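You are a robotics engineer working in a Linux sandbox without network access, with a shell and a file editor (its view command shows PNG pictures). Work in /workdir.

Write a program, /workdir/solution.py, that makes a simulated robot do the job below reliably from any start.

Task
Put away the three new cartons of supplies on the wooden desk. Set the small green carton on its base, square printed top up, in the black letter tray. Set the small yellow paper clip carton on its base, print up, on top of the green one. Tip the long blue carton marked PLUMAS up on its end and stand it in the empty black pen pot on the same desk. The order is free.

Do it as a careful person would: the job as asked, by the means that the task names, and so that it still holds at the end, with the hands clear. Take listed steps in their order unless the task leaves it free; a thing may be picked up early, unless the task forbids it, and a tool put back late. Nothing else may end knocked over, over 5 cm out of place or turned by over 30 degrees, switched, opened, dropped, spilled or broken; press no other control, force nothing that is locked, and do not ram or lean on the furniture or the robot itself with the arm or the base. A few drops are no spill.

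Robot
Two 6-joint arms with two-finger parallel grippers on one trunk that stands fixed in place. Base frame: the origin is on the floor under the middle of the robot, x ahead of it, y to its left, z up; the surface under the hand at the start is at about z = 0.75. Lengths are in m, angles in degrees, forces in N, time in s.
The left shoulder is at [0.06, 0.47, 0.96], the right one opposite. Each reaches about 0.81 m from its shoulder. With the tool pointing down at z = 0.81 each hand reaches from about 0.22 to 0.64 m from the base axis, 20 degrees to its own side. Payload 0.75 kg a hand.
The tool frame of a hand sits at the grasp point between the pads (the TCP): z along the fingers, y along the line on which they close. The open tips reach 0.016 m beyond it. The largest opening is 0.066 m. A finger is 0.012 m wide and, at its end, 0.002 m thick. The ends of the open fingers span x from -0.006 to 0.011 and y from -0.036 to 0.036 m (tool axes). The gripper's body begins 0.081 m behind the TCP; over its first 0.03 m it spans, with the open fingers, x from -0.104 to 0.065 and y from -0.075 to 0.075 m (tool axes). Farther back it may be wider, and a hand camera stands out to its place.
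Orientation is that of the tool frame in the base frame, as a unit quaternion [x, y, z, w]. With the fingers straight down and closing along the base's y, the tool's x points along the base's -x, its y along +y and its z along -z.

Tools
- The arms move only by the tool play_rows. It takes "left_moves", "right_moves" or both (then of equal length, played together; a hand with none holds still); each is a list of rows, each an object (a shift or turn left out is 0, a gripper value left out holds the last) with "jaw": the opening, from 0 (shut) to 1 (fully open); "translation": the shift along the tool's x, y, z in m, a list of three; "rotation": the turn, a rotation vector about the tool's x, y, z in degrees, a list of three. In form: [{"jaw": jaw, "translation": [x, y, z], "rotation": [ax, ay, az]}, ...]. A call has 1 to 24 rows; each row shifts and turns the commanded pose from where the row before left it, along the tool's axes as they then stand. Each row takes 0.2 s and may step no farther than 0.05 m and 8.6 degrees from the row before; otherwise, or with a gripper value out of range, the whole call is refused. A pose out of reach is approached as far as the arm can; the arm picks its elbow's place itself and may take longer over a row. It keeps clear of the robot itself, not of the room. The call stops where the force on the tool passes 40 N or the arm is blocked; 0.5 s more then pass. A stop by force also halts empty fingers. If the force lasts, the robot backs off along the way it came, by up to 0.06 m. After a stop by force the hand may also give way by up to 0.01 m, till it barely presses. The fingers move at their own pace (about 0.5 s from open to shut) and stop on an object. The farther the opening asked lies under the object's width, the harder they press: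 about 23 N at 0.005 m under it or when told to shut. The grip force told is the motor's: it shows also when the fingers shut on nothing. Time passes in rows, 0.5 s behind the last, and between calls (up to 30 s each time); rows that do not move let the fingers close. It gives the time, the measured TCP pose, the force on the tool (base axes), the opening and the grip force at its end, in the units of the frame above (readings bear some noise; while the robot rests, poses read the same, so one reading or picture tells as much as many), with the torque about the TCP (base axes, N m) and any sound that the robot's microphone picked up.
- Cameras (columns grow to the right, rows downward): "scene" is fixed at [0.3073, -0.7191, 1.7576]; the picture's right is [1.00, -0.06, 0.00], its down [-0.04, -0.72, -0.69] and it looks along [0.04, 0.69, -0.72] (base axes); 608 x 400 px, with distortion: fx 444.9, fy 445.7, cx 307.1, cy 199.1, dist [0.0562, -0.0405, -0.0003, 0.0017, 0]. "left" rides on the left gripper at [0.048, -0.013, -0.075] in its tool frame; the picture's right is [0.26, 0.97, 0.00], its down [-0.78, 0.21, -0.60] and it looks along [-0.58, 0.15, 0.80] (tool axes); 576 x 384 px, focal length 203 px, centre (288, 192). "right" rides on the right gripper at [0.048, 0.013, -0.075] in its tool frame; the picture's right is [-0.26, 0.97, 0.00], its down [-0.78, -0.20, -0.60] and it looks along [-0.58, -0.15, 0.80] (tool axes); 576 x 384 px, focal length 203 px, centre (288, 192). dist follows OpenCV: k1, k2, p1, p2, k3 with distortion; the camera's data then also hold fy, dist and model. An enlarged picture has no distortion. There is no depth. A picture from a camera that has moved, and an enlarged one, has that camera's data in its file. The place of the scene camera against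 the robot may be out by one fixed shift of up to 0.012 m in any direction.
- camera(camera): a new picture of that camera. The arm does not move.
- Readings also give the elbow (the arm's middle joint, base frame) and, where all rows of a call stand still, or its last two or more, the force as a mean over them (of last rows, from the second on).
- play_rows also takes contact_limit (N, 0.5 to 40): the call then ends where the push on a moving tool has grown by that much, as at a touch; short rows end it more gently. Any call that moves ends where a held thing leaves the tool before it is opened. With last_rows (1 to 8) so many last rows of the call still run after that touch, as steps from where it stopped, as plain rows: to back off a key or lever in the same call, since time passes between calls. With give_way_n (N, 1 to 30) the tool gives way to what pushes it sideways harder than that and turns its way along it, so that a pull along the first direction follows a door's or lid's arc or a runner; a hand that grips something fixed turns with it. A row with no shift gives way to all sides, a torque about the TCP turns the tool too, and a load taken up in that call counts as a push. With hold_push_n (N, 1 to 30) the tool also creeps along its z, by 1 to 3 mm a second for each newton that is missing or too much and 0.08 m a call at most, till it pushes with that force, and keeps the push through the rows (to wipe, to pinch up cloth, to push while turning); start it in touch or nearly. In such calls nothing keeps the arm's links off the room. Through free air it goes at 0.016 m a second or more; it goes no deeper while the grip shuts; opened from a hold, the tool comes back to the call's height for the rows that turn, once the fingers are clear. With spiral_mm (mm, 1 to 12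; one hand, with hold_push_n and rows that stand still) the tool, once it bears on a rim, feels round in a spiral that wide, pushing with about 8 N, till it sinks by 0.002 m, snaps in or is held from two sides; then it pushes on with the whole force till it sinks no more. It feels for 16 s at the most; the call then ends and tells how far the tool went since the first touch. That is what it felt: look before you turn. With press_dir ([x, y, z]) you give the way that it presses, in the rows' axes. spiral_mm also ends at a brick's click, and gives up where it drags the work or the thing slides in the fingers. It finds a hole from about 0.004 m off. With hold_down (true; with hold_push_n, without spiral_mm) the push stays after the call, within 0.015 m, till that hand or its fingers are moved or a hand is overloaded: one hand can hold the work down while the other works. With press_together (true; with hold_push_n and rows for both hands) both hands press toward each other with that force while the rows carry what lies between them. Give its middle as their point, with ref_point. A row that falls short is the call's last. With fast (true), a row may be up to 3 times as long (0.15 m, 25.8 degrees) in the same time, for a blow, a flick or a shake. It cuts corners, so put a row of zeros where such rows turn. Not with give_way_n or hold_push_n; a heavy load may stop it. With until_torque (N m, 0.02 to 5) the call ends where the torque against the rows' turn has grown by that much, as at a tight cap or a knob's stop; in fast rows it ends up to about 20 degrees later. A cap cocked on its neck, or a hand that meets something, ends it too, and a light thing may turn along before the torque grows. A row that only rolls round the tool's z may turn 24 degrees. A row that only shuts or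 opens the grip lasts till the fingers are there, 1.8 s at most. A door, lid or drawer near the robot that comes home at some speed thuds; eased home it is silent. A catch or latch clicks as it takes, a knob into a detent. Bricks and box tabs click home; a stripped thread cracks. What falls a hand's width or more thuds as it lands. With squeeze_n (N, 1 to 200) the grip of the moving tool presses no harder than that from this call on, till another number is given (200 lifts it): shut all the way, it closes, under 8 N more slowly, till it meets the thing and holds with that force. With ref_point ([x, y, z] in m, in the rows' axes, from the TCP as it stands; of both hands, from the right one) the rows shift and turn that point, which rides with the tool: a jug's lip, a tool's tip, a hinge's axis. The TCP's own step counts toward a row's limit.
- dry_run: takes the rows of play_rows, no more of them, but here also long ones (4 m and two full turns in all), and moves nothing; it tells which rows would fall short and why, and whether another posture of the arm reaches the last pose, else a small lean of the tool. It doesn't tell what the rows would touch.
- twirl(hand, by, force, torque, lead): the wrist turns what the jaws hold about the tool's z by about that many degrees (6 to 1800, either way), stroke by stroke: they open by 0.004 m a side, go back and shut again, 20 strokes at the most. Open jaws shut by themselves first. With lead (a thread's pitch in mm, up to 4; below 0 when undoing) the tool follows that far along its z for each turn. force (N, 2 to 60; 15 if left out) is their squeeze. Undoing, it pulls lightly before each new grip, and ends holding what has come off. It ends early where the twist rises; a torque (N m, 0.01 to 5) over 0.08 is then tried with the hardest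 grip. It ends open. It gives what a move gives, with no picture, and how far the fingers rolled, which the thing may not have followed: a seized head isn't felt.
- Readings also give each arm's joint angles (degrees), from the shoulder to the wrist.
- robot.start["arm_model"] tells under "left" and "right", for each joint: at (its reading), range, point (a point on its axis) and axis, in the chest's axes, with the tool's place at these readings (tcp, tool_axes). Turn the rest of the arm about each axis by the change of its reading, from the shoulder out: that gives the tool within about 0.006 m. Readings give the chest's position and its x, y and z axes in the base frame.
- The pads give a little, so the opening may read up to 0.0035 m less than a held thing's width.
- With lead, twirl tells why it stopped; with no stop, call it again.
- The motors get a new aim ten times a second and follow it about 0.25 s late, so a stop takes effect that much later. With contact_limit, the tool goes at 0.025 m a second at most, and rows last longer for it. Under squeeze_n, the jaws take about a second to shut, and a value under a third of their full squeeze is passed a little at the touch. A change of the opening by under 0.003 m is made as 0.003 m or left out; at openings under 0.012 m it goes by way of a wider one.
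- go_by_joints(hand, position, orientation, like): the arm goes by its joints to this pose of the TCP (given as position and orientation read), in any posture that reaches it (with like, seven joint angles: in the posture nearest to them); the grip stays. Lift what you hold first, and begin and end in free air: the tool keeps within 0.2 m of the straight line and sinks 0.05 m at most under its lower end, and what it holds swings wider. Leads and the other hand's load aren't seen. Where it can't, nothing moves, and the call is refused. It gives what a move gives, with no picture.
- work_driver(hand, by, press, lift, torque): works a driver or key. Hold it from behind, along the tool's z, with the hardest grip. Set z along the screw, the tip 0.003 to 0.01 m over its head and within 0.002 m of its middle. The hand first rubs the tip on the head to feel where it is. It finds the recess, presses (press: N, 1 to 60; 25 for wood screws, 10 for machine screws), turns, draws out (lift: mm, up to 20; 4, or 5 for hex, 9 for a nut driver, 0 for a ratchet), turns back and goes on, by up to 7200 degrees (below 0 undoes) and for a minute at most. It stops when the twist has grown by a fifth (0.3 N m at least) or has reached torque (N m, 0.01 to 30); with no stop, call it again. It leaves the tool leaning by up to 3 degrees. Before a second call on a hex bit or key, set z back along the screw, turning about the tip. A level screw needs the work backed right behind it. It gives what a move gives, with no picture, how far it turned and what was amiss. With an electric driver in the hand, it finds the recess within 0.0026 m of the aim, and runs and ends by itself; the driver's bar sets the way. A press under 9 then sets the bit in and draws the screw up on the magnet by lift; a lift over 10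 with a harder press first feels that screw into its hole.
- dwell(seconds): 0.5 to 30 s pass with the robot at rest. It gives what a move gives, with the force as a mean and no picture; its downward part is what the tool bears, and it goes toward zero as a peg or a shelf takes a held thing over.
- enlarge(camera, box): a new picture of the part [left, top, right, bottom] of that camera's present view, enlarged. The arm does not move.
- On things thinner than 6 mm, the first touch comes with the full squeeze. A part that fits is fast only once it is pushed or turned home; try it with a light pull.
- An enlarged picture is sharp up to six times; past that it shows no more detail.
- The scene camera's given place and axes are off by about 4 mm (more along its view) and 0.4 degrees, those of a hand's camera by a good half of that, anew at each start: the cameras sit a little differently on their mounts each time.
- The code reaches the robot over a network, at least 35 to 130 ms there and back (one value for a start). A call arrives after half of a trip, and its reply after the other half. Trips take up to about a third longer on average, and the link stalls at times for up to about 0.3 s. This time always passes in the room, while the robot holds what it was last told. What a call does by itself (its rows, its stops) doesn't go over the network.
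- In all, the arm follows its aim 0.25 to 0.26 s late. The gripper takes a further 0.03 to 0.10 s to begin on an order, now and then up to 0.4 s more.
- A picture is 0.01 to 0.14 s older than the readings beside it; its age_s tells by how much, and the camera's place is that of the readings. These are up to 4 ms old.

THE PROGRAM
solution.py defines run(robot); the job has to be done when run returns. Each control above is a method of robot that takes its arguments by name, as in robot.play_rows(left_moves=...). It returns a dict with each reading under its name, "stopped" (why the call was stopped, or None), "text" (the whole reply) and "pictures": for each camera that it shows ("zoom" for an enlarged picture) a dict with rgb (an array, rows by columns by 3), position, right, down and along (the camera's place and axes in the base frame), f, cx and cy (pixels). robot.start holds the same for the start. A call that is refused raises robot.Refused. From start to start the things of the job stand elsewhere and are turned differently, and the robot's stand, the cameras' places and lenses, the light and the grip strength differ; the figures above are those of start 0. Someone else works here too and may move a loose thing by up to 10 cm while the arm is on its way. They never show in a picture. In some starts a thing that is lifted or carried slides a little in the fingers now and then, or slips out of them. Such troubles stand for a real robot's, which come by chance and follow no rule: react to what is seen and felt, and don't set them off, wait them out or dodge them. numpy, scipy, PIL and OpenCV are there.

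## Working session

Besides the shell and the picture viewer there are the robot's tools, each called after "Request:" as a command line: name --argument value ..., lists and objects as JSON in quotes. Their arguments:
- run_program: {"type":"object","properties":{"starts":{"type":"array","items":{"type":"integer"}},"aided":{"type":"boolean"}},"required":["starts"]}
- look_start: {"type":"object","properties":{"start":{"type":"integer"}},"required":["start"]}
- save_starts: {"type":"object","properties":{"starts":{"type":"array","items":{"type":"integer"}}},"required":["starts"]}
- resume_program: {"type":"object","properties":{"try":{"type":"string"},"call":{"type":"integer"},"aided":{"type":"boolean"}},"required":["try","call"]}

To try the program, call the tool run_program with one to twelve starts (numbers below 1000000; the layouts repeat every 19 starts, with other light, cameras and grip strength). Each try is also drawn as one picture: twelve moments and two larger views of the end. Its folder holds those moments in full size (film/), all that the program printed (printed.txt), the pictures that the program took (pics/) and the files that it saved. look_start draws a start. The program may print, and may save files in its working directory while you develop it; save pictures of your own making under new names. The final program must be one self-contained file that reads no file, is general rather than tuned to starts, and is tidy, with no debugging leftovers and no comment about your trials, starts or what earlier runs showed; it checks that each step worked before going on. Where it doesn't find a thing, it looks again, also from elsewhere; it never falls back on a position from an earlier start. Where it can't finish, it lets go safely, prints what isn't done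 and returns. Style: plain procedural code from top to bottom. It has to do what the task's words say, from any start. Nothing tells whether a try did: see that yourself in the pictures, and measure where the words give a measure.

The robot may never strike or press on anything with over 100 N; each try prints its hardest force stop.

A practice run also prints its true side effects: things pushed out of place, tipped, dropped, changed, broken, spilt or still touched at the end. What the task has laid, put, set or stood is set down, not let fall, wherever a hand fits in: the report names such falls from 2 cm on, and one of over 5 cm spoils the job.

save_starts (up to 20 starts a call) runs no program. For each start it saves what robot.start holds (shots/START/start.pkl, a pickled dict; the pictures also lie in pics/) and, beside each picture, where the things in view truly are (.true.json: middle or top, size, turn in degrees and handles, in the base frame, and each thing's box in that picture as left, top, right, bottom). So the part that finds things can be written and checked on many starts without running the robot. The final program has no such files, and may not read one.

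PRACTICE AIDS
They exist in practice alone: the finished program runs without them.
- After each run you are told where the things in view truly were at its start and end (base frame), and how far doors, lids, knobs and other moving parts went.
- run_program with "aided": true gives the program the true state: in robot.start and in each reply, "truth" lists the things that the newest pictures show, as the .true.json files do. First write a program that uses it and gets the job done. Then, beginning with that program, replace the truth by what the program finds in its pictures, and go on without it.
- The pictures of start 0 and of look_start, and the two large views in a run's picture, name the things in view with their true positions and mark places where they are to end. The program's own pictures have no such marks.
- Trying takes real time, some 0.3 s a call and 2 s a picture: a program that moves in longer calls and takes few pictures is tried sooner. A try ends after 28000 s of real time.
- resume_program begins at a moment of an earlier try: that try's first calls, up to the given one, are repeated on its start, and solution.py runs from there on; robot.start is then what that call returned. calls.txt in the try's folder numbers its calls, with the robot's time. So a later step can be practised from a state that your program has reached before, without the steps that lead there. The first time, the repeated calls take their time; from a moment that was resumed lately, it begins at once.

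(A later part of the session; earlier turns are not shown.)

```bash
cd /workdir/dev; cat p3*.py p4*.py
```

```text
# ---------------------------------------------------------------- finding the cartons

def face_grid(name, face, step, margin=0):
    """Points that cover a face, and a margin of so many steps round it, in the rows and columns of its print."""
    normal, right, down, kind = face
    across = []
    for length in abs(np.array([right, down])) @ SIZE[name] + 2 * BASE_MARGIN * (kind == BASE):
        count = round(length / step)
        across.append((np.arange(-margin, count + margin) + 0.5) * length / count - length / 2)
    u, v = np.meshgrid(*across)
    return normal * SIZE[name] / 2 + u[..., None] * right + v[..., None] * down


def print_of(name, face, shape):
    fine = cv2.resize(PRINTS[name][face[3]], None, fx=4, fy=4, interpolation=cv2.INTER_CUBIC)
    return cv2.resize(fine, shape[::-1], interpolation=cv2.INTER_AREA)


def shades(view, name, plain):
    """The picture in the colour that best shows a carton's plain base, or else its prints."""
    rgb = view["rgb"]
    return rgb @ np.float32(TINT[name]) * 250 / (rgb.sum(2) + 40) if plain else rgb[..., 0]


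def facing(view, name, face, pose):
    """The cosine of the angle at which the camera looks onto a face."""
    sight = view["eye"][:3, 3] - apply(pose, face[0] * SIZE[name] / 2)
    return sight @ pose[:3, :3] @ face[0] / np.linalg.norm(sight)


def upper_face(pose):
    return max(FACES, key=lambda face: pose[2, :3] @ face[0])


def compare_face(view, layers, name, face, pose, step, sigma):
    """Picture against print on one face: differences, their change with the pose, weight and likeness."""
    eye, points = view["eye"], apply(pose, face_grid(name, face, step))
    seen = sample(layers, project(view, points))
    usable = np.pad(seen[1:-1, 1:-1, 3] > 0.99, 1)
    if usable.mean() < 0.15:
        return None
    local = (points - eye[:3, 3]) @ eye[:3, :3]
    depth = np.maximum(local[..., 2:], 1e-3)
    slope = np.dstack([seen[..., 1:3], -(seen[..., 1:3] * local[..., :2] / depth).sum(2)])
    slope = slope * view["f"] / depth @ eye[:3, :3].T
    stack = np.dstack([seen[..., 0], print_of(name, face, usable.shape), np.cross(points - pose[:3, 3], slope), slope,
                       np.ones(usable.shape)]).astype(np.float32) * usable[..., None]
    detail, shading = (cv2.GaussianBlur(stack, (0, 0), width * sigma / step, borderType=cv2.BORDER_CONSTANT)[usable]
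                       for width in (1, 4))
    stack = detail[:, :-1] / detail[:, -1:] - shading[:, :-1] / shading[:, -1:]
    light, ink, change = stack[:, 0], stack[:, 1], stack[:, 2:]
    light_size, ink_size = np.linalg.norm(light) + 1e-6, np.linalg.norm(ink) + 1e-6
    change = (change - np.outer(light, light @ change) / light_size ** 2) * ink_size / light_size
    likeness = (light @ ink / light_size / ink_size) ** (3 if face[3] == BASE else 1)
    return light * ink_size / light_size - ink, change, facing(view, name, face, pose), likeness


def fit_carton(view, name, pose, sigmas):
    """Move the pose till the carton's prints match the picture, ever less blurred. Gives it and a likeness up to 1."""
    surface, likeness = pose[2, 3] - abs(pose[2, :3]) @ SIZE[name] / 2, 0
    for sigma in sigmas:
        step, layers = min(sigma, 0.002), {}
        for _ in range(10):
            faces = [(face, face[3] == BASE) for face in FACES if facing(view, name, face, pose) > 0.15]
            for plain in {plain for _, plain in faces} - set(layers):
                image = blur(shades(view, name, plain), 0.45 * step * pixels_per_metre(view, pose[:3, 3]))
                layers[plain] = np.dstack([image, *np.gradient(image)[::-1], view["open"]]).astype(np.float32)
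            faces = [compare_face(view, layers[plain], name, face, pose, step, sigma) for face, plain in faces]
            faces = [face for face in faces if face]
            if not faces:
                return pose, 0
            normal, right_side = np.diag([2e7 * sigma ** 2] * 3 + [4000] * 3), np.zeros(6)
            for differences, change, weight, alike in faces:
                weighted = change.T * 100 * weight ** 2 * max(alike, 0.1) / (1 + (differences / 0.15) ** 2)
                normal, right_side = normal + weighted @ change, right_side - weighted @ differences
            correction = np.linalg.solve(normal, right_side)
            pose = nudged(pose, correction[:3], correction[3:])
            areas = np.array([len(differences) * (weight * step) ** 2 for differences, _, weight, _ in faces])
            likeness = areas @ [face[3] for face in faces] / max(areas.sum(), 3e-4)
            if abs(correction[3:]).max() < 0.03 * sigma and abs(correction[:3]).max() < sigma:
                break
    if np.linalg.norm(pose[:3, 3] - view["eye"][:3, 3]) > 0.35:
        # From afar the distance is uncertain, so the carton is slid along the line of sight onto its surface.
        flat, sight = resting(name, pose, surface), pose[:3, 3] - view["eye"][:3, 3]
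        share = (flat[2, 3] - pose[2, 3]) / sight[2]
        return frame(flat[:3, :3], pose[:3, 3] + share * sight), likeness * (abs(share) < 0.2)
    return pose, likeness


def match_face(view, name, face, poses, reach):
    """Slide a face's print over the picture in that face's plane, for each pose. Gives the best poses first."""
    step, found = 0.003, []
    margin = int(reach / step)
    image = blur(shades(view, name, face[3] == BASE), 0.9 * step * pixels_per_metre(view, poses[0][:3, 3]))
    layers = np.dstack([image * view["open"], view["open"]])
    grid = face_grid(name, face, step, margin)
    ink = blur(print_of(name, face, face_grid(name, face, step).shape[:2]), 0.9)
    for pose in poses:
        light, shown = cv2.split(sample(layers, project(view, apply(pose, grid))))
        area, inks, ink_squares, lights, products, light_squares = (
            cv2.matchTemplate(picture, ink ** power, cv2.TM_CCORR) for picture, power in (
                (shown + 1e-4, 0), (shown, 1), (shown, 2), (light, 0), (light, 1), (light ** 2 / (shown + 1e-4), 0)))
        spread = np.maximum(ink_squares - inks ** 2 / area, 1) * np.maximum(light_squares - lights ** 2 / area, 1000)
        scores = (products - inks * lights / area) / np.sqrt(spread) * (abs(area) / ink.size) ** 0.25
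        _, score, _, (column, row) = cv2.minMaxLoc(scores)
        found.append((score, pose @ shift(grid[row, column] - grid[margin, margin])))
    return [pose for _, pose in sorted(found, key=lambda entry: -entry[0])]


def best_fit(view, name, poses):
    """The carton's pose, starting from some guesses, or None. Its sides look alike, so it is also tried turned."""
    rough = sorted((fit_carton(view, name, pose, (0.0035, 0.002)) for pose in poses), key=lambda entry: -entry[1])
    pose, likeness = max((fit_carton(view, name, pose, (0.001, 0.001)) for pose, _ in rough[:2]),
                         key=lambda entry: entry[1])
    for twin in pose @ turn(2, np.radians([90, 180, 270] if name == "green" else [180])):
        if likeness < 0.93 and (other := fit_carton(view, name, twin, (0.0035, 0.002, 0.001)))[1] > likeness + 0.05:
            pose, likeness = other
    return pose if likeness > 0.7 else None


def refind_carton(view, name, pose):
    """The carton close to a pose that it had, or None."""
    turned = [nudged(pose, [0, 0, angle], 0) for angle in np.radians([-8, 0, 8])]
    return best_fit(view, name, [pose] + match_face(view, name, upper_face(pose), turned, 0.03)[:2])


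def search_carton(view, name, point, surface):
    """The carton near a point, turned any way and lying on any face, or None."""
    for faces in (FACES[:1], FACES[1:]):
        guesses = []
        for face in faces:
            normal, right, down, _ = face
            middle = [point[0], point[1], surface + abs(normal) @ SIZE[name] / 2]
            poses = shift(middle) @ turn(2, np.radians(np.arange(0, 360, 8))) @ frame([right, -down, normal])
            guesses += match_face(view, name, face, poses, 0.3 * SIZE[name][0] + 0.02)[:3]
        pose = best_fit(view, name, guesses)
        if pose is not None:
            return pose
    return None


def inside_desk(points):
    """How far points lie inside the desk's outline, seen from above."""
    cells = np.moveaxis((points - GRID_START) / CELL, -1, 0)
    return ndimage.map_coordinates(known["desk"], cells[:2], order=1, mode="nearest")


def from_shoulders(points):
    return np.min([np.linalg.norm((points - shoulder)[..., :2], axis=-1) for shoulder in SHOULDER.values()], 0)


def outside_plate(points):
    return (abs(points - PLATE_MIDDLE)[..., :2] - PLATE_SIZE[:2] / 2).max(-1)


def on_desk(points):
    """Which points lie over the desk and near enough to a shoulder."""
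    return (from_shoulders(points) < 0.95) & (inside_desk(points[None])[0] > -0.12)


def colour_spots(view, name):
    """Where on the desk patches of the carton's colour lie, the likeliest first."""
    hue, saturation, value = hue_saturation_value(view)
    low, high, least = COLOUR[name]
    mask = ((hue > low) & (hue < high) & (saturation > least) & (value > 0.25)) * view["open"]
    wood, spots = wood_and_dark(view)[0], []
    count, labels = cv2.connectedComponents(cv2.dilate(mask, disc(3)))
    for label in range(1, count):
        rows, columns = np.nonzero((labels == label) * mask)
        point = at_height(view, (columns.mean(), rows.mean()), DESK + SIZE[name][2] * 0.7)
        share = len(rows) / pixels_per_metre(view, point) ** 2 / (SIZE[name][0] * SIZE[name][1])
        if len(rows) >= 6 and 0.02 < share < 3 and on_desk(point):
            ring = cv2.dilate((labels == label).astype(np.uint8), disc(4)) > (labels == label)
            spots.append((abs(np.log(share / 0.55)) - 2 * wood[ring].mean(), point))
    return [point for _, point in sorted(spots, key=lambda entry: entry[0])]


# ---------------------------------------------------------------- finding the tray, the monitor and the pot

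def desk_cells(step, height):
    """A grid over all that the arms can reach, at one height."""
    ends = GRID_START + CELL * np.array(GRID_SHAPE)
    x, y = np.meshgrid(np.arange(GRID_START[0], ends[0], step), np.arange(GRID_START[1], ends[1], step), indexing="ij")
    return np.dstack([x, y, np.full(x.shape, height)])


def behind_plate(view, points):
    """Which points lie under the robot's plate or are hidden by it."""
    eye, top = view["eye"][:3, 3], PLATE_MIDDLE[2] + PLATE_SIZE[2] / 2
    through = points + (eye - points) * (top - points[..., 2:]) / (eye[2] - points[..., 2:])
    return np.minimum(outside_plate(points), outside_plate(through)) < 0.02


def edge_points(size, normal):
    """Points along the four edges of a rectangle, and for each the way out and the way along."""
    outs = np.repeat([out for out in np.vstack([np.eye(3), -np.eye(3)]) if out @ normal == 0], 9, axis=0)
    alongs = np.cross(outs, normal)
    return (outs / 2 + np.tile(np.linspace(-0.45, 0.45, 9), 4)[:, None] * alongs) * size, outs, alongs


def darkness(view):
    """Layers of a picture: dark with small gaps closed, how dark, open to view, and the angle to anything dark."""
    dark, black = np.uint8(wood_and_dark(view)[1]), np.uint8(hue_saturation_value(view)[2] < 0.1)
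    closed = cv2.morphologyEx(dark, cv2.MORPH_CLOSE, disc(4))
    dark, black = cv2.morphologyEx(dark, cv2.MORPH_OPEN, disc(1)), cv2.morphologyEx(black, cv2.MORPH_OPEN, disc(3))
    away = cv2.distanceTransform((1 - dark) * view["open"], cv2.DIST_L2, 3) / view["f"]
    return np.dstack([closed, dark + black, view["open"], away])


def tray_contrast(view, poses, width):
    """For each pose of the tray, how much of its outline is dark inside and bright outside, over a width."""
    edges, outs, _ = edge_points(TRAY, [0, 0, 1])
    points, outward = (vectors @ poses[:, :3, :3].swapaxes(1, 2) for vectors in (edges, outs))
    points += poses[:, None, :3, 3]
    # Of its far walls the top shows against the desk, of the near ones the foot. Its front wall is low.
    far = ((view["eye"][:3, 3] - points) * outward).sum(2) < 0
    points[..., 2] += TRAY[2] * np.where(outs[:, 1] < 0, 0.3, 1) * far
    layers, scores = darkness(view), 0
    for offset in (width / 3, width):
        inner, outer = (sample(layers, project(view, points + side * offset * outward)) for side in (-1, 1))
        scores += ((inner - outer)[..., 0] * inner[..., 2] * outer[..., 2]).mean(1) / 2
    return scores


def monitor_contrast(view, poses, width):
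    """The same for the monitor, which may be seen edge on. Bright parts within its outline count against it."""
    points, outward, along = (vectors @ poses[:, :3, :3].swapaxes(1, 2) for vectors in edge_points(PANEL, [1, 0, 0]))
    points, normal, width = points + poses[:, None, :3, 3] + PANEL_MIDDLE, poses[:, None, :3, 0], max(width, 0.025)
    sight = points - view["eye"][:3, 3]
    across = np.cross(along, sight)
    across *= np.sign((across * outward).sum(2, keepdims=True)) / np.linalg.norm(across, axis=2, keepdims=True)
    edges = points + normal * np.sign((across * normal).sum(2, keepdims=True)) * PANEL[0] / 2
    layers, scores = darkness(view), 0
    for offset in (width / 3, width):
        inner, outer = (sample(layers, project(view, at)) for at in (points - offset * outward, edges + offset * across))
        bright = np.minimum(inner[..., 3] * np.linalg.norm(sight, axis=2) / width, 1)
        scores += ((inner - outer)[..., 1] * inner[..., 2] * outer[..., 2] - 2 * bright).mean(1) / 2
    return scores


def fit_outline(views, contrast, near, reach):
    """The pose with the best contrast within a reach of another, and that contrast."""
    pose = near
    for span, step, turns in ((reach, 0.015, np.arange(-24, 25, 6)), (0.016, 0.004, np.arange(-4.5, 5, 1.5))):
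        steps = np.arange(-round(span / step), round(span / step) + 1) * step
        x, y, angle = (grid.ravel() for grid in np.meshgrid(steps, steps, np.radians(turns)))
        poses = shift(np.column_stack([x, y, 0 * x])) @ pose @ turn(2, angle)
        scores = sum(contrast(view, poses, 3 * step) for view in views)
        change = np.linalg.norm((poses - near)[:, :3] * [0.15, 0, 0, 1], axis=(1, 2))
        best = np.argmax(scores - 0.4 * change)
        pose = poses[best]
    return pose, scores[best]


def search_outline(views, contrast, middles, degrees):
    """The pose with the best contrast at any of some places and turns, and that contrast."""
    if not len(middles):
        return np.eye(4), 0
    poses = shift(middles) @ turn(2, np.radians(degrees))[:, None]
    scores = [sum(contrast(view, part.reshape(-1, 4, 4), 0.06) for view in views) for part in np.split(poses, 3)]
    return fit_outline(views, contrast, poses.reshape(-1, 4, 4)[np.argmax(scores)], 0.045)


def find_tray():
    """Look for the tray in the latest views."""
    views, cells = [placed(view) for view in known["views"][-9:]], desk_cells(0.025, DESK)
    votes = 0
    for view in views:
        seen = sample(darkness(view), project(view, cells))
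        votes += (3 * seen[..., 0] - 2) * seen[..., 2] * ~behind_plate(view, cells)
    likely = ndimage.binary_erosion(votes > 0, disc(2)) & on_desk(cells)
    pose, score = search_outline(views, tray_contrast, cells[likely], np.arange(0, 360, 15))
    if score > 0.9 and max(fit_outline([view], tray_contrast, pose, 0.03)[1] for view in views) > 0.42:
        known["poses"]["tray"] = pose


def find_monitor(least=0.2):
    """Look for the monitor beside the left arm in that hand's views."""
    views, cells = views_of("left"), desk_cells(0.025, DESK)
    seen = np.array([sample(darkness(view), project(view, cells + PANEL_MIDDLE)) for view in views])
    likely = ndimage.binary_dilation((seen[..., 1] * seen[..., 2]).any(0), disc(2)) & (seen[..., 3].max(0) < 0.15)
    likely &= (cells[..., 1] > SHOULDER["left"][1]) & (outside_plate(cells) > 0) & (inside_desk(cells) > -0.25)
    pose, score = search_outline(views, monitor_contrast, cells[likely], np.arange(0, 180, 10))
    if score > least:
        known["poses"]["monitor"] = pose


def rim_contrast(view, feet, step):
    """For each place of the pot's foot, how clearly its rim shows as an even dark band with an edge on both sides."""
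    light = np.log(blur(view["rgb"][..., 0], 0.4 * step * pixels_per_metre(view, feet.mean(0))) + 25)
    layers, points = np.dstack([light, view["open"]]).astype(np.float32), feet[:, None] + RIM
    across = np.cross(np.cross([0, 0, 1], CIRCLE), points - view["eye"][:3, 3])
    across /= np.linalg.norm(across, axis=2, keepdims=True)
    half = 0.003 * abs(across[..., 2:]) + 0.0011 * np.linalg.norm(across[..., :2], axis=2, keepdims=True)
    band, beside = (np.array([sample(layers, project(view, points + side * out * across)) for side in (1, -1)])
                    for out in (np.maximum(half - 0.8 * step, 0), half + 0.8 * step))
    shown = beside[..., 1].min(0) > 0.99
    count = np.maximum(shown.sum(1, keepdims=True), 1)
    uneven = abs(band[..., 0] - (band[..., 0].mean(0) * shown).sum(1, keepdims=True) / count)
    rise = beside[..., 0] - band[..., 0]
    contrast = (np.clip(rise, 0, 0.7) + np.clip(-rise, 0, 0.25) - 0.7 * uneven).mean(0)
    return (contrast * shown).sum(1) / np.maximum(count[:, 0], len(RIM) / 2)


def fit_pot(view, near, reach):
    """The pose of the pot's foot within a reach of a point, or None."""
    foot = np.array([near[0], near[1], DESK])
    close = np.linalg.norm(foot - view["eye"][:3, 3]) < 0.42
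    for span, step, depth in ((reach, 0.002, 0), (0.004, 0.001, 0.012 * close), (0.001, 0.0003, 0.003 * close)):
        steps, sight = np.arange(-span, span + step / 2, step), foot + RIM.mean(0) - view["eye"][:3, 3]
        x, y, nearer = (grid.reshape(-1, 1) for grid in np.meshgrid(steps, steps, np.unique(np.linspace(-depth, depth, 11))))
        feet = foot + np.hstack([x, y, 0 * x]) + nearer * sight / np.linalg.norm(sight)
        scores = rim_contrast(view, feet, max(step, 0.001))
        foot = feet[np.argmax(scores - 300 * (feet[:, 2] - DESK) ** 2)]
    return shift([foot[0], foot[1], DESK]) if scores.max() > 0.17 else None


def pot_spots(view):
    """Places where a dark foot stands alone on the desk under a dark ring, the likeliest first."""
    cells = desk_cells(0.004, DESK)
    wood, dark = (sample(mask * view["open"], project(view, cells)) * ~behind_plate(view, cells)
                  for mask in wood_and_dark(view))
    around = disc(17) - np.pad(disc(12), 5)
    scores = cv2.filter2D(dark, -1, disc(8) / disc(8).sum()) ** 2 * cv2.filter2D(wood, -1, around / around.sum())
    likely = scores > max(0.1, np.quantile(scores, 0.98))
    if not likely.any():
        return []
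    scores[likely] *= rim_contrast(view, cells[likely], 0.004)
    peaks = likely & (scores == ndimage.maximum_filter(scores * likely, 17)) & (scores > 0.015)
    return [point for point in cells[peaks][np.argsort(-scores[peaks])] if on_desk(point)]


# ---------------------------------------------------------------- keeping clear of things

def box_distance(points, pose, size):
    beyond = abs((points - pose[:3, 3]) @ pose[:3, :3]) - size / 2
    return np.linalg.norm(np.maximum(beyond, 0), axis=-1) + np.minimum(beyond.max(-1), 0)


def post_distance(points, middle, radius, top):
    out, up = np.linalg.norm(points[..., :2] - middle[:2], axis=-1) - radius, points[..., 2] - top
    return np.hypot(np.maximum(out, 0), np.maximum(up, 0)) + np.minimum(np.maximum(out, up), 0)


def outside_tray(points):
    """How far points lie outside the tray's walls, seen from above; negative inside them."""
    tray = known["poses"]["tray"]
    return (abs((points - tray[:3, 3]) @ tray[:3, :2]) - TRAY[:2] / 2).max(-1)


def distance_to(name, points):
    pose = known["poses"][name]
    if name == "tray":
        return np.hypot(outside_tray(points), np.maximum(points[..., 2] - DESK - TRAY[2], 0))
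    if name == "monitor":
        return box_distance(points, pose, PANEL + 2 * PANEL_MIDDLE) - 0.008
    if name == "pot":
        return post_distance(points, pose[:3, 3], POT_RADIUS, DESK + POT_HEIGHT)
    return box_distance(points, pose, SIZE[name])


def signed_distance(mask):
    """How far each cell of the grid lies inside a mask; negative outside it."""
    return CELL * (ndimage.distance_transform_edt(mask) - ndimage.distance_transform_edt(~mask))


def map_desk(views):
    """Map the bare wood that several views agree on, and the outline round it and the robot. Walls lie beyond that."""
    cells, votes = desk_cells(CELL, DESK), dict.fromkeys(known["lens"], 0)
    for view in views:
        wood, dark = wood_and_dark(view)
        votes[view["camera"]] += sample((2.0 * wood + 0.5 * dark - 1) * view["open"], project(view, cells))
    wood = np.clip(votes["scene"], -1.2, 1.2) + sum(votes[hand] * (1 if known["sightings"][hand] else 0.5)
                                                    for hand in SIDE) > 1.3
    wood = ndimage.binary_opening(wood, iterations=2)
    parts = ndimage.label(ndimage.binary_dilation(wood, iterations=2))[0]
    wood &= np.isin(parts, parts[(outside_plate(cells) < 0.2) & (cells[..., 0] > 0)])
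    from_things = np.min([outside_plate(cells)] + [distance_to(name, cells) for name in known["poses"]], 0)
    outline = np.uint8(wood | (from_things < 0.005))
    cv2.fillConvexPoly(outline, cv2.convexHull(cv2.findNonZero(outline)), 1)
    known["desk"] = signed_distance((outline > 0) | (from_shoulders(cells) < 0.37))
    known["bare"] = signed_distance(wood)


def map_room():
    """Map the desk, and the distance to the low things on it, which look dark from every side."""
    views = [placed(view) for view in known["views"]]
    map_desk(views)
    heights = GRID_START[2] - DESK + CELL * np.arange(GRID_SHAPE[2])
    cells = desk_cells(CELL, DESK)[:, :, None] + np.outer(heights, [0, 0, 1])
    over = (known["desk"] > 0) & (outside_plate(cells[:, :, 0]) > 0.03)
    for name in {"tray", "pot"} & set(known["poses"]):
        over &= (outside_tray(cells[:, :, 0]) if name == "tray" else distance_to(name, cells[:, :, 0])) > 0.045
    columns, empty, shown = cells[over], False, dict.fromkeys(known["lens"], 0)
    for view in views:
        dark = cv2.morphologyEx(np.uint8(wood_and_dark(view)[1]), cv2.MORPH_OPEN, disc(1))
        room = np.minimum(*[cv2.distanceTransform(mask, cv2.DIST_L2, 3) * gain / view["f"]
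                            for mask, gain in ((1 - dark * view["open"], 1), (view["open"], 3))])
        seen = sample(np.dstack([room, view["open"]]), project(view, columns))
        doubt = 0.012 if view["camera"] == "scene" else 0.025 if known["sightings"][view["camera"]] else 0.06
        empty |= seen[..., 0] > doubt + 0.005 / np.linalg.norm(columns - view["eye"][:3, 3], axis=2)
        shown[view["camera"]] += seen[..., 1] > 0.5
    solid = np.zeros(GRID_SHAPE, bool)
    solid[over] = ~empty & (np.minimum(shown["scene"], 1) + shown["left"] + shown["right"] > 1) & (heights < 0.11)
    parts = ndimage.label(ndimage.binary_opening(solid, np.ones((2, 2, 1))))[0]
    known["room"] = -signed_distance((parts > 0) & np.isin(parts, parts[..., 0]))


def from_clutter(points):
    cells = np.moveaxis((points - GRID_START) / CELL, -1, 0)
    return ndimage.map_coordinates(known["room"], cells, order=1, mode="nearest")


def short_of(value, wanted):
    """A cost that is 0 from the wanted value upward and 1 at zero."""
    return np.maximum(1 - value / wanted, 0) ** 2


def crowding(hand, joints, handled=None, load=np.zeros((0, 3))):
    """A cost for how close the arm, and points that it carries, come to things other than the one handled."""
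    balls, tool = arm_balls(hand, joints)
    points = np.concatenate([load @ tool[:, :3, :3].swapaxes(1, 2) + tool[:, None, :3, 3], balls], 1)
    radii, leeway = (np.pad(sizes, (len(load), 0)) for sizes in (BALL_RADII - BALL_LEEWAY, BALL_LEEWAY))
    other = "left" if hand == "right" else "right"
    gaps = [points[..., 2] - DESK, box_distance(points, known["stand"] @ shift(PLATE_MIDDLE), PLATE_SIZE),
            KDTree(arm_balls(other, posture(other))[0]).query(points, distance_upper_bound=0.15)[0] - 0.06]
    gaps += [distance_to(name, points) for name in known["poses"] if name != handled]
    gaps += [inside_desk(points) - leeway] + [np.linalg.norm(points - bump, axis=-1) - 0.03 for bump in known["bumps"]]
    gaps = np.min(gaps, 0)
    for shoulder in SHOULDER.values():
        gaps[:, :-7] = np.minimum(gaps[:, :-7], post_distance(points[:, :-7], shoulder, 0.075, 0.99))
    body = np.nonzero((HAND_BALLS[:, 2] < -0.08) & (HAND_BALLS[:, 2] > -0.12))[0]
    folded = np.linalg.norm(balls[:, body, None] - balls[:, None, -14:], axis=-1).min(2) - BALL_RADII[body] - 0.035
    # Shelves and fittings may hang on the walls, so away from the shoulders the arm stays low and off the desk's edge.
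    above = points[..., 2] - DESK
    hanging = np.maximum(np.minimum(0.44 - above, np.maximum(inside_desk(points) - 0.05, 0.2 - above)),
                         0.4 - from_shoulders(points))
    return (50 * short_of((gaps - radii).min(1), 0.025) + 30 * short_of(folded.min(1), 0.015)
            + 12 * short_of((from_clutter(points) - radii).min(1), 0.025) ** 0.5
            + 6 * short_of((hanging - radii).min(1), 0.025) ** 0.5)


def strain(joints):
    """A cost for postures near the ends of the joints' ranges, nearly straight or with the wrist over the shoulder."""
    out = UPPER_ARM * np.sin(joints[..., 1] + ELBOW_BEND) + FOREARM * np.sin(joints[..., 1] + joints[..., 2])
    return (60 * short_of(np.minimum(joints - LOWEST, HIGHEST - joints), np.radians(12)).sum(-1)
            + 150 * short_of(joints[..., 2] - ELBOW_BEND, np.radians(48)) + 40 * short_of(out, 0.13))


def best_postures(hand, passes, handled=None, load=np.zeros((0, 3))):
    """For each run of tool poses, the cost of passing through them and the posture at the first."""
    joints = postures_for(hand, passes).swapaxes(1, 2)
    costs = (strain(joints) + 15 * short_of(abs(joints[..., 4]), np.radians(28)) + (joints[..., 3] / 1.8) ** 4
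             + 3 * (1 + passes[:, None, :, 2, 2]))
    costs = np.nan_to_num(costs + 3 * np.maximum(np.ptp(joints, axis=2).max(-1, keepdims=True) - 0.7, 0), nan=1e6)
    hopeful = costs.max(2) < TOO_COSTLY
    if hopeful.any():
        costs[hopeful] += crowding(hand, joints[hopeful].reshape(-1, 6), handled, load).reshape(hopeful.sum(), -1)
    totals = (costs.max(2) + costs.mean(2)) / 2
    return totals.min(1), joints[np.arange(len(passes)), totals.argmin(1), 0]
```

```bash
cd /workdir/dev; cat p5*.py p6*.py
```

```text
# ---------------------------------------------------------------- moving

def note(hand, reply):
    """Keep a move's readings; a move that was stopped is trouble."""
    known["reading"] = reply
    if reply["stopped"]:
        known["aim"][hand] = read_joints(hand, reply)
        known["aim_unsure"].add(hand)
        raise Trouble(f"the {hand} arm was stopped: {reply['stopped']}")


def load_of(hand):
    """Points on the carton in this hand, in the tool's frame."""
    if hand not in known["held"]:
        return np.zeros((0, 3))
    name, in_tool = known["held"][hand]
    return apply(in_tool, OUTLINE * SIZE[name])


def nearest_postures(hand, poses):
    """The postures along a run of tool poses, going on from the arm's present one."""
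    path = [posture(hand)]
    for both in postures_for(hand, np.array(poses)):
        both = path[-1] + (both - path[-1] + np.pi) % (2 * np.pi) - np.pi
        path.append(both[np.argmin(abs(both - path[-1]).sum(1))])
    if np.isnan(path).any():
        raise Trouble(f"the {hand} arm does not reach that far")
    return np.array(path[1:])


def aim_for(hand, joints, rising):
    """What to ask of the soft joints so that they come to rest at a posture, by the way that each is moving."""
    up, down = np.array([0.22, -0.15, 0.25, 0.28, 0.28, 0.28]), np.array([-0.22, 0.42, -0.83, -0.28, -0.28, -0.28])
    down[1] -= 1.59 * np.sin(joints[1] + ELBOW_BEND) + 2.38 * np.sin(joints[1] + joints[2])
    lead = np.radians(np.where(rising, up, np.minimum(down, up - 0.4))) + known["lag"][hand][rising * 1, np.arange(6)]
    return joints - known["offsets"][hand] + lead


def follow(robot, hand, path, learn=True):
    """Play rows that take the arm through some postures, and learn by how much each joint misses the last."""
    rising, moved = np.diff(path, axis=0) > 0, np.ptp(path, axis=0) > 0.0007
    rows, aim = [], known["aim"][hand]
    for joints, way in zip(path, np.vstack([rising[:1], rising])):
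        last, aim = aim, np.where(moved, aim_for(hand, joints, way), aim)
        distance, angle = apart(*arm_frames(hand, np.array([last, aim]))[2])
        poses = arm_frames(hand, np.linspace(last, aim, int(max(distance / 0.047, angle / 0.14)) + 2))[2]
        rows += [{"translation": change[:3, 3].tolist(),
                  "rotation": Rotation.from_matrix(change[:3, :3]).as_rotvec(degrees=True).tolist()}
                 for change in np.linalg.inv(poses[:-1]) @ poses[1:]]
    for first in range(0, len(rows), 24):
        note(hand, robot.play_rows(**{hand + "_moves": rows[first:first + 24]}))
    known["aim"][hand] = aim
    if learn:
        miss = np.clip(path[-1] - nearest_postures(hand, [tool_pose(hand)])[0], -0.008, 0.008)
        known["lag"][hand][rising[-1] * 1, np.arange(6)] += 0.7 * miss * moved
        known["lag"][hand] = np.clip(known["lag"][hand], -0.015, 0.015)


def eased(count):
    """Shares of a way from 0 to 1 that start and end slowly."""
    shares = np.linspace(0, 1, count + 1)
    return shares - np.sin(2 * np.pi * shares) / 12 - np.sin(4 * np.pi * shares) / 60


def glide(robot, hand, target, step=0.015, learn=True):
    """Move the tool along a straight line, by a step each row."""
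    start = tool_pose(hand)
    rotation, offset = rotation_between(start, target), target[:3, 3] - start[:3, 3]
    count = int(max(np.linalg.norm(offset) / step, np.linalg.norm(rotation) / 0.06)) + 1
    poses = [nudged(start, share * rotation, share * offset) for share in eased(count)]
    follow(robot, hand, nearest_postures(hand, poses), learn)


def jump(robot, hand, joints):
    """Let the robot find its own way to a posture. After that its aim is known for sure."""
    aim = aim_for(hand, joints, joints > posture(hand))
    pose = arm_frames(hand, aim)[2]
    note(hand, robot.go_by_joints(hand=hand, position=pose[:3, 3].tolist(),
                                  orientation=Rotation.from_matrix(pose[:3, :3]).as_quat().tolist(),
                                  like=np.degrees(np.insert(aim, 2, 0)).tolist()))
    known["aim"][hand] = aim
    known["aim_unsure"].discard(hand)


def swing(robot, hand, start, end):
    """Turn all joints evenly from one posture to another."""
    poses = arm_frames(hand, np.linspace(start, end, 9))[2]
    rows = 8 * np.max([np.divide(apart(*pair), [0.032, 0.1]) for pair in zip(poses, poses[1:])])
    rows = max(rows, abs(end - start).max() / 0.1)
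    stops = np.linspace(start, end, int(rows / 19) + 2)
    for first, last in zip(stops, stops[1:]):
        follow(robot, hand, first + eased(int(rows / (len(stops) - 1)) + 3)[:, None] * (last - first))
        if abs(posture(hand) - last).max() > 0.15:
            jump(robot, hand, last)


def back_off(robot, hand, first, last):
    """After a stop on the way between two postures, remember where the hand was heading and go back."""
    here, ahead = arm_balls(hand, posture(hand) + np.outer([0, 0.02], last - first))[0][:, :len(HAND_BALLS)]
    way = (ahead - here).mean(0) / np.linalg.norm((ahead - here).mean(0))
    foremost = np.argmax(here @ way + HAND_BALLS[:, 3])
    known["bumps"].append(here[foremost] + way * (HAND_BALLS[foremost, 3] + 0.02))
    swing(robot, hand, posture(hand), first)


def travel(robot, hand, end):
    """Go to a posture by the joints, with a detour where the direct way comes close to something."""
    start, random = posture(hand), np.random.default_rng(0)
    detours = random.normal(size=(300, 6)) * np.linspace(0, 1, 300)[:, None] * np.radians([20, 25, 25, 20, 30, 40])
    vias, shares = (start + end) / 2 + detours, np.linspace(0, 1, 16)[:, None, None]
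    paths = np.concatenate([start + shares * (vias - start), vias + shares[1:] * (end - vias)])
    costs = crowding(hand, paths.reshape(-1, 6), load=load_of(hand)).reshape(len(paths), -1) + strain(paths)
    lengths = np.linalg.norm(np.diff(paths, axis=0), axis=2)
    costs = ((costs[1:] + costs[:-1]) * lengths).sum(0) + costs.max(0)
    best = np.argmin(costs + 6 * np.linalg.norm(detours, axis=1) + detours.any(1))
    stops = [start, vias[best], end] if best else [start, end]
    for first, last in zip(stops, stops[1:]):
        try:
            swing(robot, hand, first, last)
        except Trouble:
            if hand not in known["held"] or holds(hand):
                back_off(robot, hand, first, last)
            raise
    if hand in known["aim_unsure"]:
        jump(robot, hand, end)


def travel_to_best(robot, hand, passes, costs=0, handled=None):
    """Go to the first pose of whichever run of tool poses costs least."""
    own, postures = best_postures(hand, np.array(passes), handled, np.zeros((0, 3)) if handled else load_of(hand))
    best = np.argmin(own + costs)
    if own[best] > TOO_COSTLY:
        raise Trouble(f"the {hand} arm has no room to go there")
    travel(robot, hand, postures[best])


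def lookout_pose(hand, heading, tilt):
    heading = np.radians(heading * SIDE[hand])
    return shift(SHOULDER[hand] + turn(2, heading)[:3, :3] @ [0.22, 0, 0.2]) @ pointing_down(heading, np.radians(tilt))


def set_jaw(robot, hand, jaw, squeeze):
    note(hand, robot.play_rows(**{hand + "_moves": [{"jaw": jaw}, {}]}, squeeze_n=squeeze))


def holds(hand):
    """Whether the hand should hold a carton, and its fingers stand as far apart as that is wide."""
    if hand not in known["held"]:
        return False
    name, in_tool = known["held"][hand]
    return -0.007 < known["reading"][hand + "_width"] - SIZE[name][np.argmax(abs(in_tool[1, :3]))] < 0.004


def lower_till_touch(robot, hand, target, depth, patience=2):
    """Go down past a pose in small steps till so many of them gain little. False if that is not within a depth."""
    heights = []
    for below in np.arange(-0.004, depth + 0.003 * patience, 0.003):
        glide(robot, hand, lifted(target, -below), step=0.005, learn=False)
        heights.append(tool_pose(hand)[2, 3] - target[2, 3])
        if len(heights) > patience and heights[-1 - patience] - heights[-1] < 0.001 * patience:
            return True
        if heights[-1] + below > 0.012:
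            return True
    return False


# ---------------------------------------------------------------- looking

def surface_at(point):
    return FLOOR if "tray" in known["poses"] and outside_tray(point) < 0 else DESK


def spot(robot, view, name):
    """Look closely at each likely place of a carton or the pot in a fresh view. Gives its pose or None."""
    for point in (pot_spots(view) if name == "pot" else colour_spots(view, name))[:3]:
        if name == "pot":
            pose = fit_pot(take_close_up(robot, view["camera"], point + [0, 0, POT_HEIGHT], 0.08), point, 0.02)
        else:
            close_up = take_close_up(robot, view["camera"], point, SIZE[name][0] / 2 + 0.05)
            pose = search_carton(close_up, name, point, surface_at(point))
        if pose is not None:
            return pose
    return None


def look_out(robot, lookout, hands=tuple(SIDE)):
    """Bring the hands to a lookout, where there is room. Gives what their cameras and the scene camera then see."""
    for hand in hands:
        if best_postures(hand, lookout_pose(hand, *lookout)[None, None])[0] < TOO_COSTLY / 3:
            travel_to_best(robot, hand, [[lookout_pose(hand, *lookout)]])
    views = [take_view(robot, camera) for camera in ("scene", *hands)]
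    known["views"] += views
    return views


def survey(robot):
    """Get to know the room, the hands' cameras and where the things of the job are."""
    for lookout in LOOKOUTS[1:3]:
        look_out(robot, lookout)
    for hand in SIDE:
        calibrate_mount(hand, views_of(hand))
    map_room()
    find_monitor(least=0.8)
    if "monitor" not in known["poses"]:
        for lookout in LOOKOUTS[3:5]:
            look_out(robot, lookout, ["left"])
        map_room()
        find_monitor()
    look_around(robot, ["tray", "pot", *SIZE])
    find_monitor()


def look_around(robot, names):
    """Look from one lookout after another till these things are found."""
    poses = known["poses"]
    for lookout in LOOKOUTS:
        if all(name in poses for name in names):
            break
        views = look_out(robot, lookout)
        map_room()
        if "tray" not in poses:
            find_tray()
        for name, view in itertools.product(names, views):
            if name not in poses and name != "tray" and (pose := spot(robot, view, name)) is not None:
                poses[name] = pose
        map_room()
    missing = [name for name in names if name not in poses]
    if missing:
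        raise Trouble(f"not found by any camera: {', '.join(missing)}")


def look_at(robot, hand, points, bearings, distance, costs=0):
    """Bring the tool, in one of some bearings, to where its camera sees points past the fingers and their load."""
    view = past_load(view_from(hand, known["lens"][hand]))
    clear = cv2.erode(view["open"], disc(18), borderValue=0)
    spots = np.mgrid[-0.24:0.05:0.03, -0.15:0.16:0.03, 0.02:0.28:0.03].reshape(3, -1).T
    poses = (shift(points.mean(0)) @ np.array(bearings)[:, None] @ shift(-spots)).reshape(-1, 4, 4)
    in_tool = (points - poses[:, None, :3, 3]) @ poses[:, :3, :3]
    seen = sample(clear, project(dict(view, eye=known["mount"][hand]), in_tool)).mean(1)
    eyes = poses @ known["mount"][hand]
    sight = points.mean(0) - eyes[:, :3, 3]
    away = np.linalg.norm(sight, axis=1)
    costs = (np.repeat(np.broadcast_to(costs, len(bearings)), len(spots)) + 40 * (1 - seen)
             + ((away - distance) / 0.04) ** 2 + 40 * short_of(-sight[:, 2] / away, 0.85)
             + 8 * (1 - (sight * eyes[:, :3, 2]).sum(1) / away) + 20 * short_of(poses[:, 2, 3] - DESK - 0.08, 0.05))
    chosen = np.argsort(costs)[:600]
    travel_to_best(robot, hand, poses[chosen, None], costs[chosen])


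def sight_carton(robot, hand, name, calibrate=False):
    """Measure a carton that the hand's camera is facing. Gives how far it lies from where it was thought to be."""
    view, before = past_pot(past_load(take_view(robot, hand))), levelled(name)
    pose = refind_carton(view, name, known["poses"].pop(name))
    if pose is None:
        pose = spot(robot, view, name)
    if pose is None:
        pose, calibrate = spot(robot, past_load(take_view(robot, "scene")), name), False
        if pose is None:
            raise Trouble(f"the {name} carton is not where it was")
        known["poses"][name] = pose
        return np.inf
    if calibrate:
        in_tool = np.linalg.inv(tool_pose(hand)) @ pose
        known["sightings"][hand].append((name, known["reading"], in_tool))
        known["views"].append(view)
        calibrate_joints(hand)
        pose = tool_pose(hand) @ in_tool
    known["poses"][name] = pose
    distance, angle = apart(before, levelled(name))
    return distance + 0.05 * angle


def look_at_carton(robot, hand, name, side=0, tilt=0):
    """Turn the hand's camera on a carton, as nearly from a given side and tilt, in degrees, as there is room for."""
    pose = known["poses"][name]
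    choices = np.array(list(itertools.product((-50, -25, 0, 25, 50), (-30, -15, 0, 15, 30))))
    bearings = pointing_down(heading_from(hand, pose[:3, 3]) + np.radians(side + choices[:, 0]),
                             np.radians(tilt + choices[:, 1]))
    look_at(robot, hand, apply(pose, CORNERS * SIZE[name]), bearings, 0.21, ((choices / [20, 12]) ** 2).sum(1))


def study(robot, hand, name):
    """Calibrate an arm by looking at a carton from three sides."""
    for side, tilt in ((0, 20), (45, -5), (-45, -5)):
        look_at_carton(robot, hand, name, side, tilt)
        sight_carton(robot, hand, name, calibrate=True)
    if name == "green":
        from_afar, from_hand = (fit_outline(views_of(camera), tray_contrast, known["poses"]["tray"], 0.045)[0]
                                for camera in ("scene", hand))
        known["scene_shift"] += (from_hand - from_afar)[:3, 3]
        known["poses"]["tray"] = from_hand
    if hand == "left":
        find_monitor()
    map_room()


def sight_load(robot, hand):
    """Measure how the carton sits in the fingers. Gives how far it has slid."""
    name, before = known["held"][hand]
    if not holds(hand):
        raise Trouble(f"the {name} carton is not in the fingers")
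    view, tool = take_view(robot, hand), tool_pose(hand)
    pose = best_fit(view, name, [tool @ before])
    if pose is None or apart(pose, tool @ before)[0] > 0.015:
        guesses = [] if pose is None else [pose]
        for swung in tool @ shift(PAD) @ turn(1, np.radians(np.arange(-72, 73, 12))) @ shift(-PAD) @ before:
            face = max(FACES, key=lambda face: facing(view, name, face, swung))
            sunk = swung @ shift(np.outer(np.arange(-0.03, 0.021, 0.01), face[0]))
            guesses += [swung] + match_face(view, name, face, sunk, 0.03)[:1]
        pose = best_fit(view, name, guesses)
    if pose is None:
        raise Trouble(f"the {name} carton cannot be made out in the fingers")
    known["held"][hand] = name, np.linalg.inv(tool) @ pose
    distance, angle = apart(tool @ before, pose)
    return distance + 0.07 * angle


def sight_tray(robot, hand):
    """Check the tray's place from above it. Gives how far it lies from where it was thought to be."""
    before, views = known["poses"]["tray"], [past_load(take_view(robot, camera)) for camera in (hand, "scene")]
    (kept, kept_score), (moved, moved_score) = (fit_outline(views, tray_contrast, before, reach) for reach in (0, 0.12))
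    known["poses"]["tray"] = moved if moved_score > kept_score + 0.25 else kept
    return apart(before, known["poses"]["tray"])[0]


def sight_destination(robot, hand, name):
    """With a carton in the hand, measure the green carton or the pot from beside where the hand will come down."""
    place = known["poses"][DESTINATION[name]]
    bearing = frame(plan_set_down(hand, name, goals_for(name))[:3, :3])
    leans = np.array([0, -15, 15, -30, 30, -45, 45])
    bearings, costs = bearing @ turn(1, np.radians(leans)), (leans / 15) ** 2
    if name == "yellow":
        look_at(robot, hand, apply(place, face_grid("green", FACES[0], 0.015).reshape(-1, 3)), bearings, 0.19, costs)
        return sight_carton(robot, hand, "green")
    rim = apply(place, turn(2, np.arange(16) * np.pi / 8)[:, :3, :3] @ [POT_RADIUS, 0, POT_HEIGHT])
    look_at(robot, hand, rim, bearings, 0.22, costs)
    view = past_load(take_close_up(robot, hand, rim.mean(0), 0.1))
    pose = fit_pot(view, known["poses"].pop("pot")[:3, 3], 0.045)
    if pose is not None:
        known["poses"]["pot"] = pose
        return apart(place, pose)[0]
    for camera in (hand, "scene"):
        if (pose := spot(robot, past_load(take_view(robot, camera)), "pot")) is not None:
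            known["poses"]["pot"] = pose
            return np.inf
    raise Trouble("the pen pot is not where it was")
```

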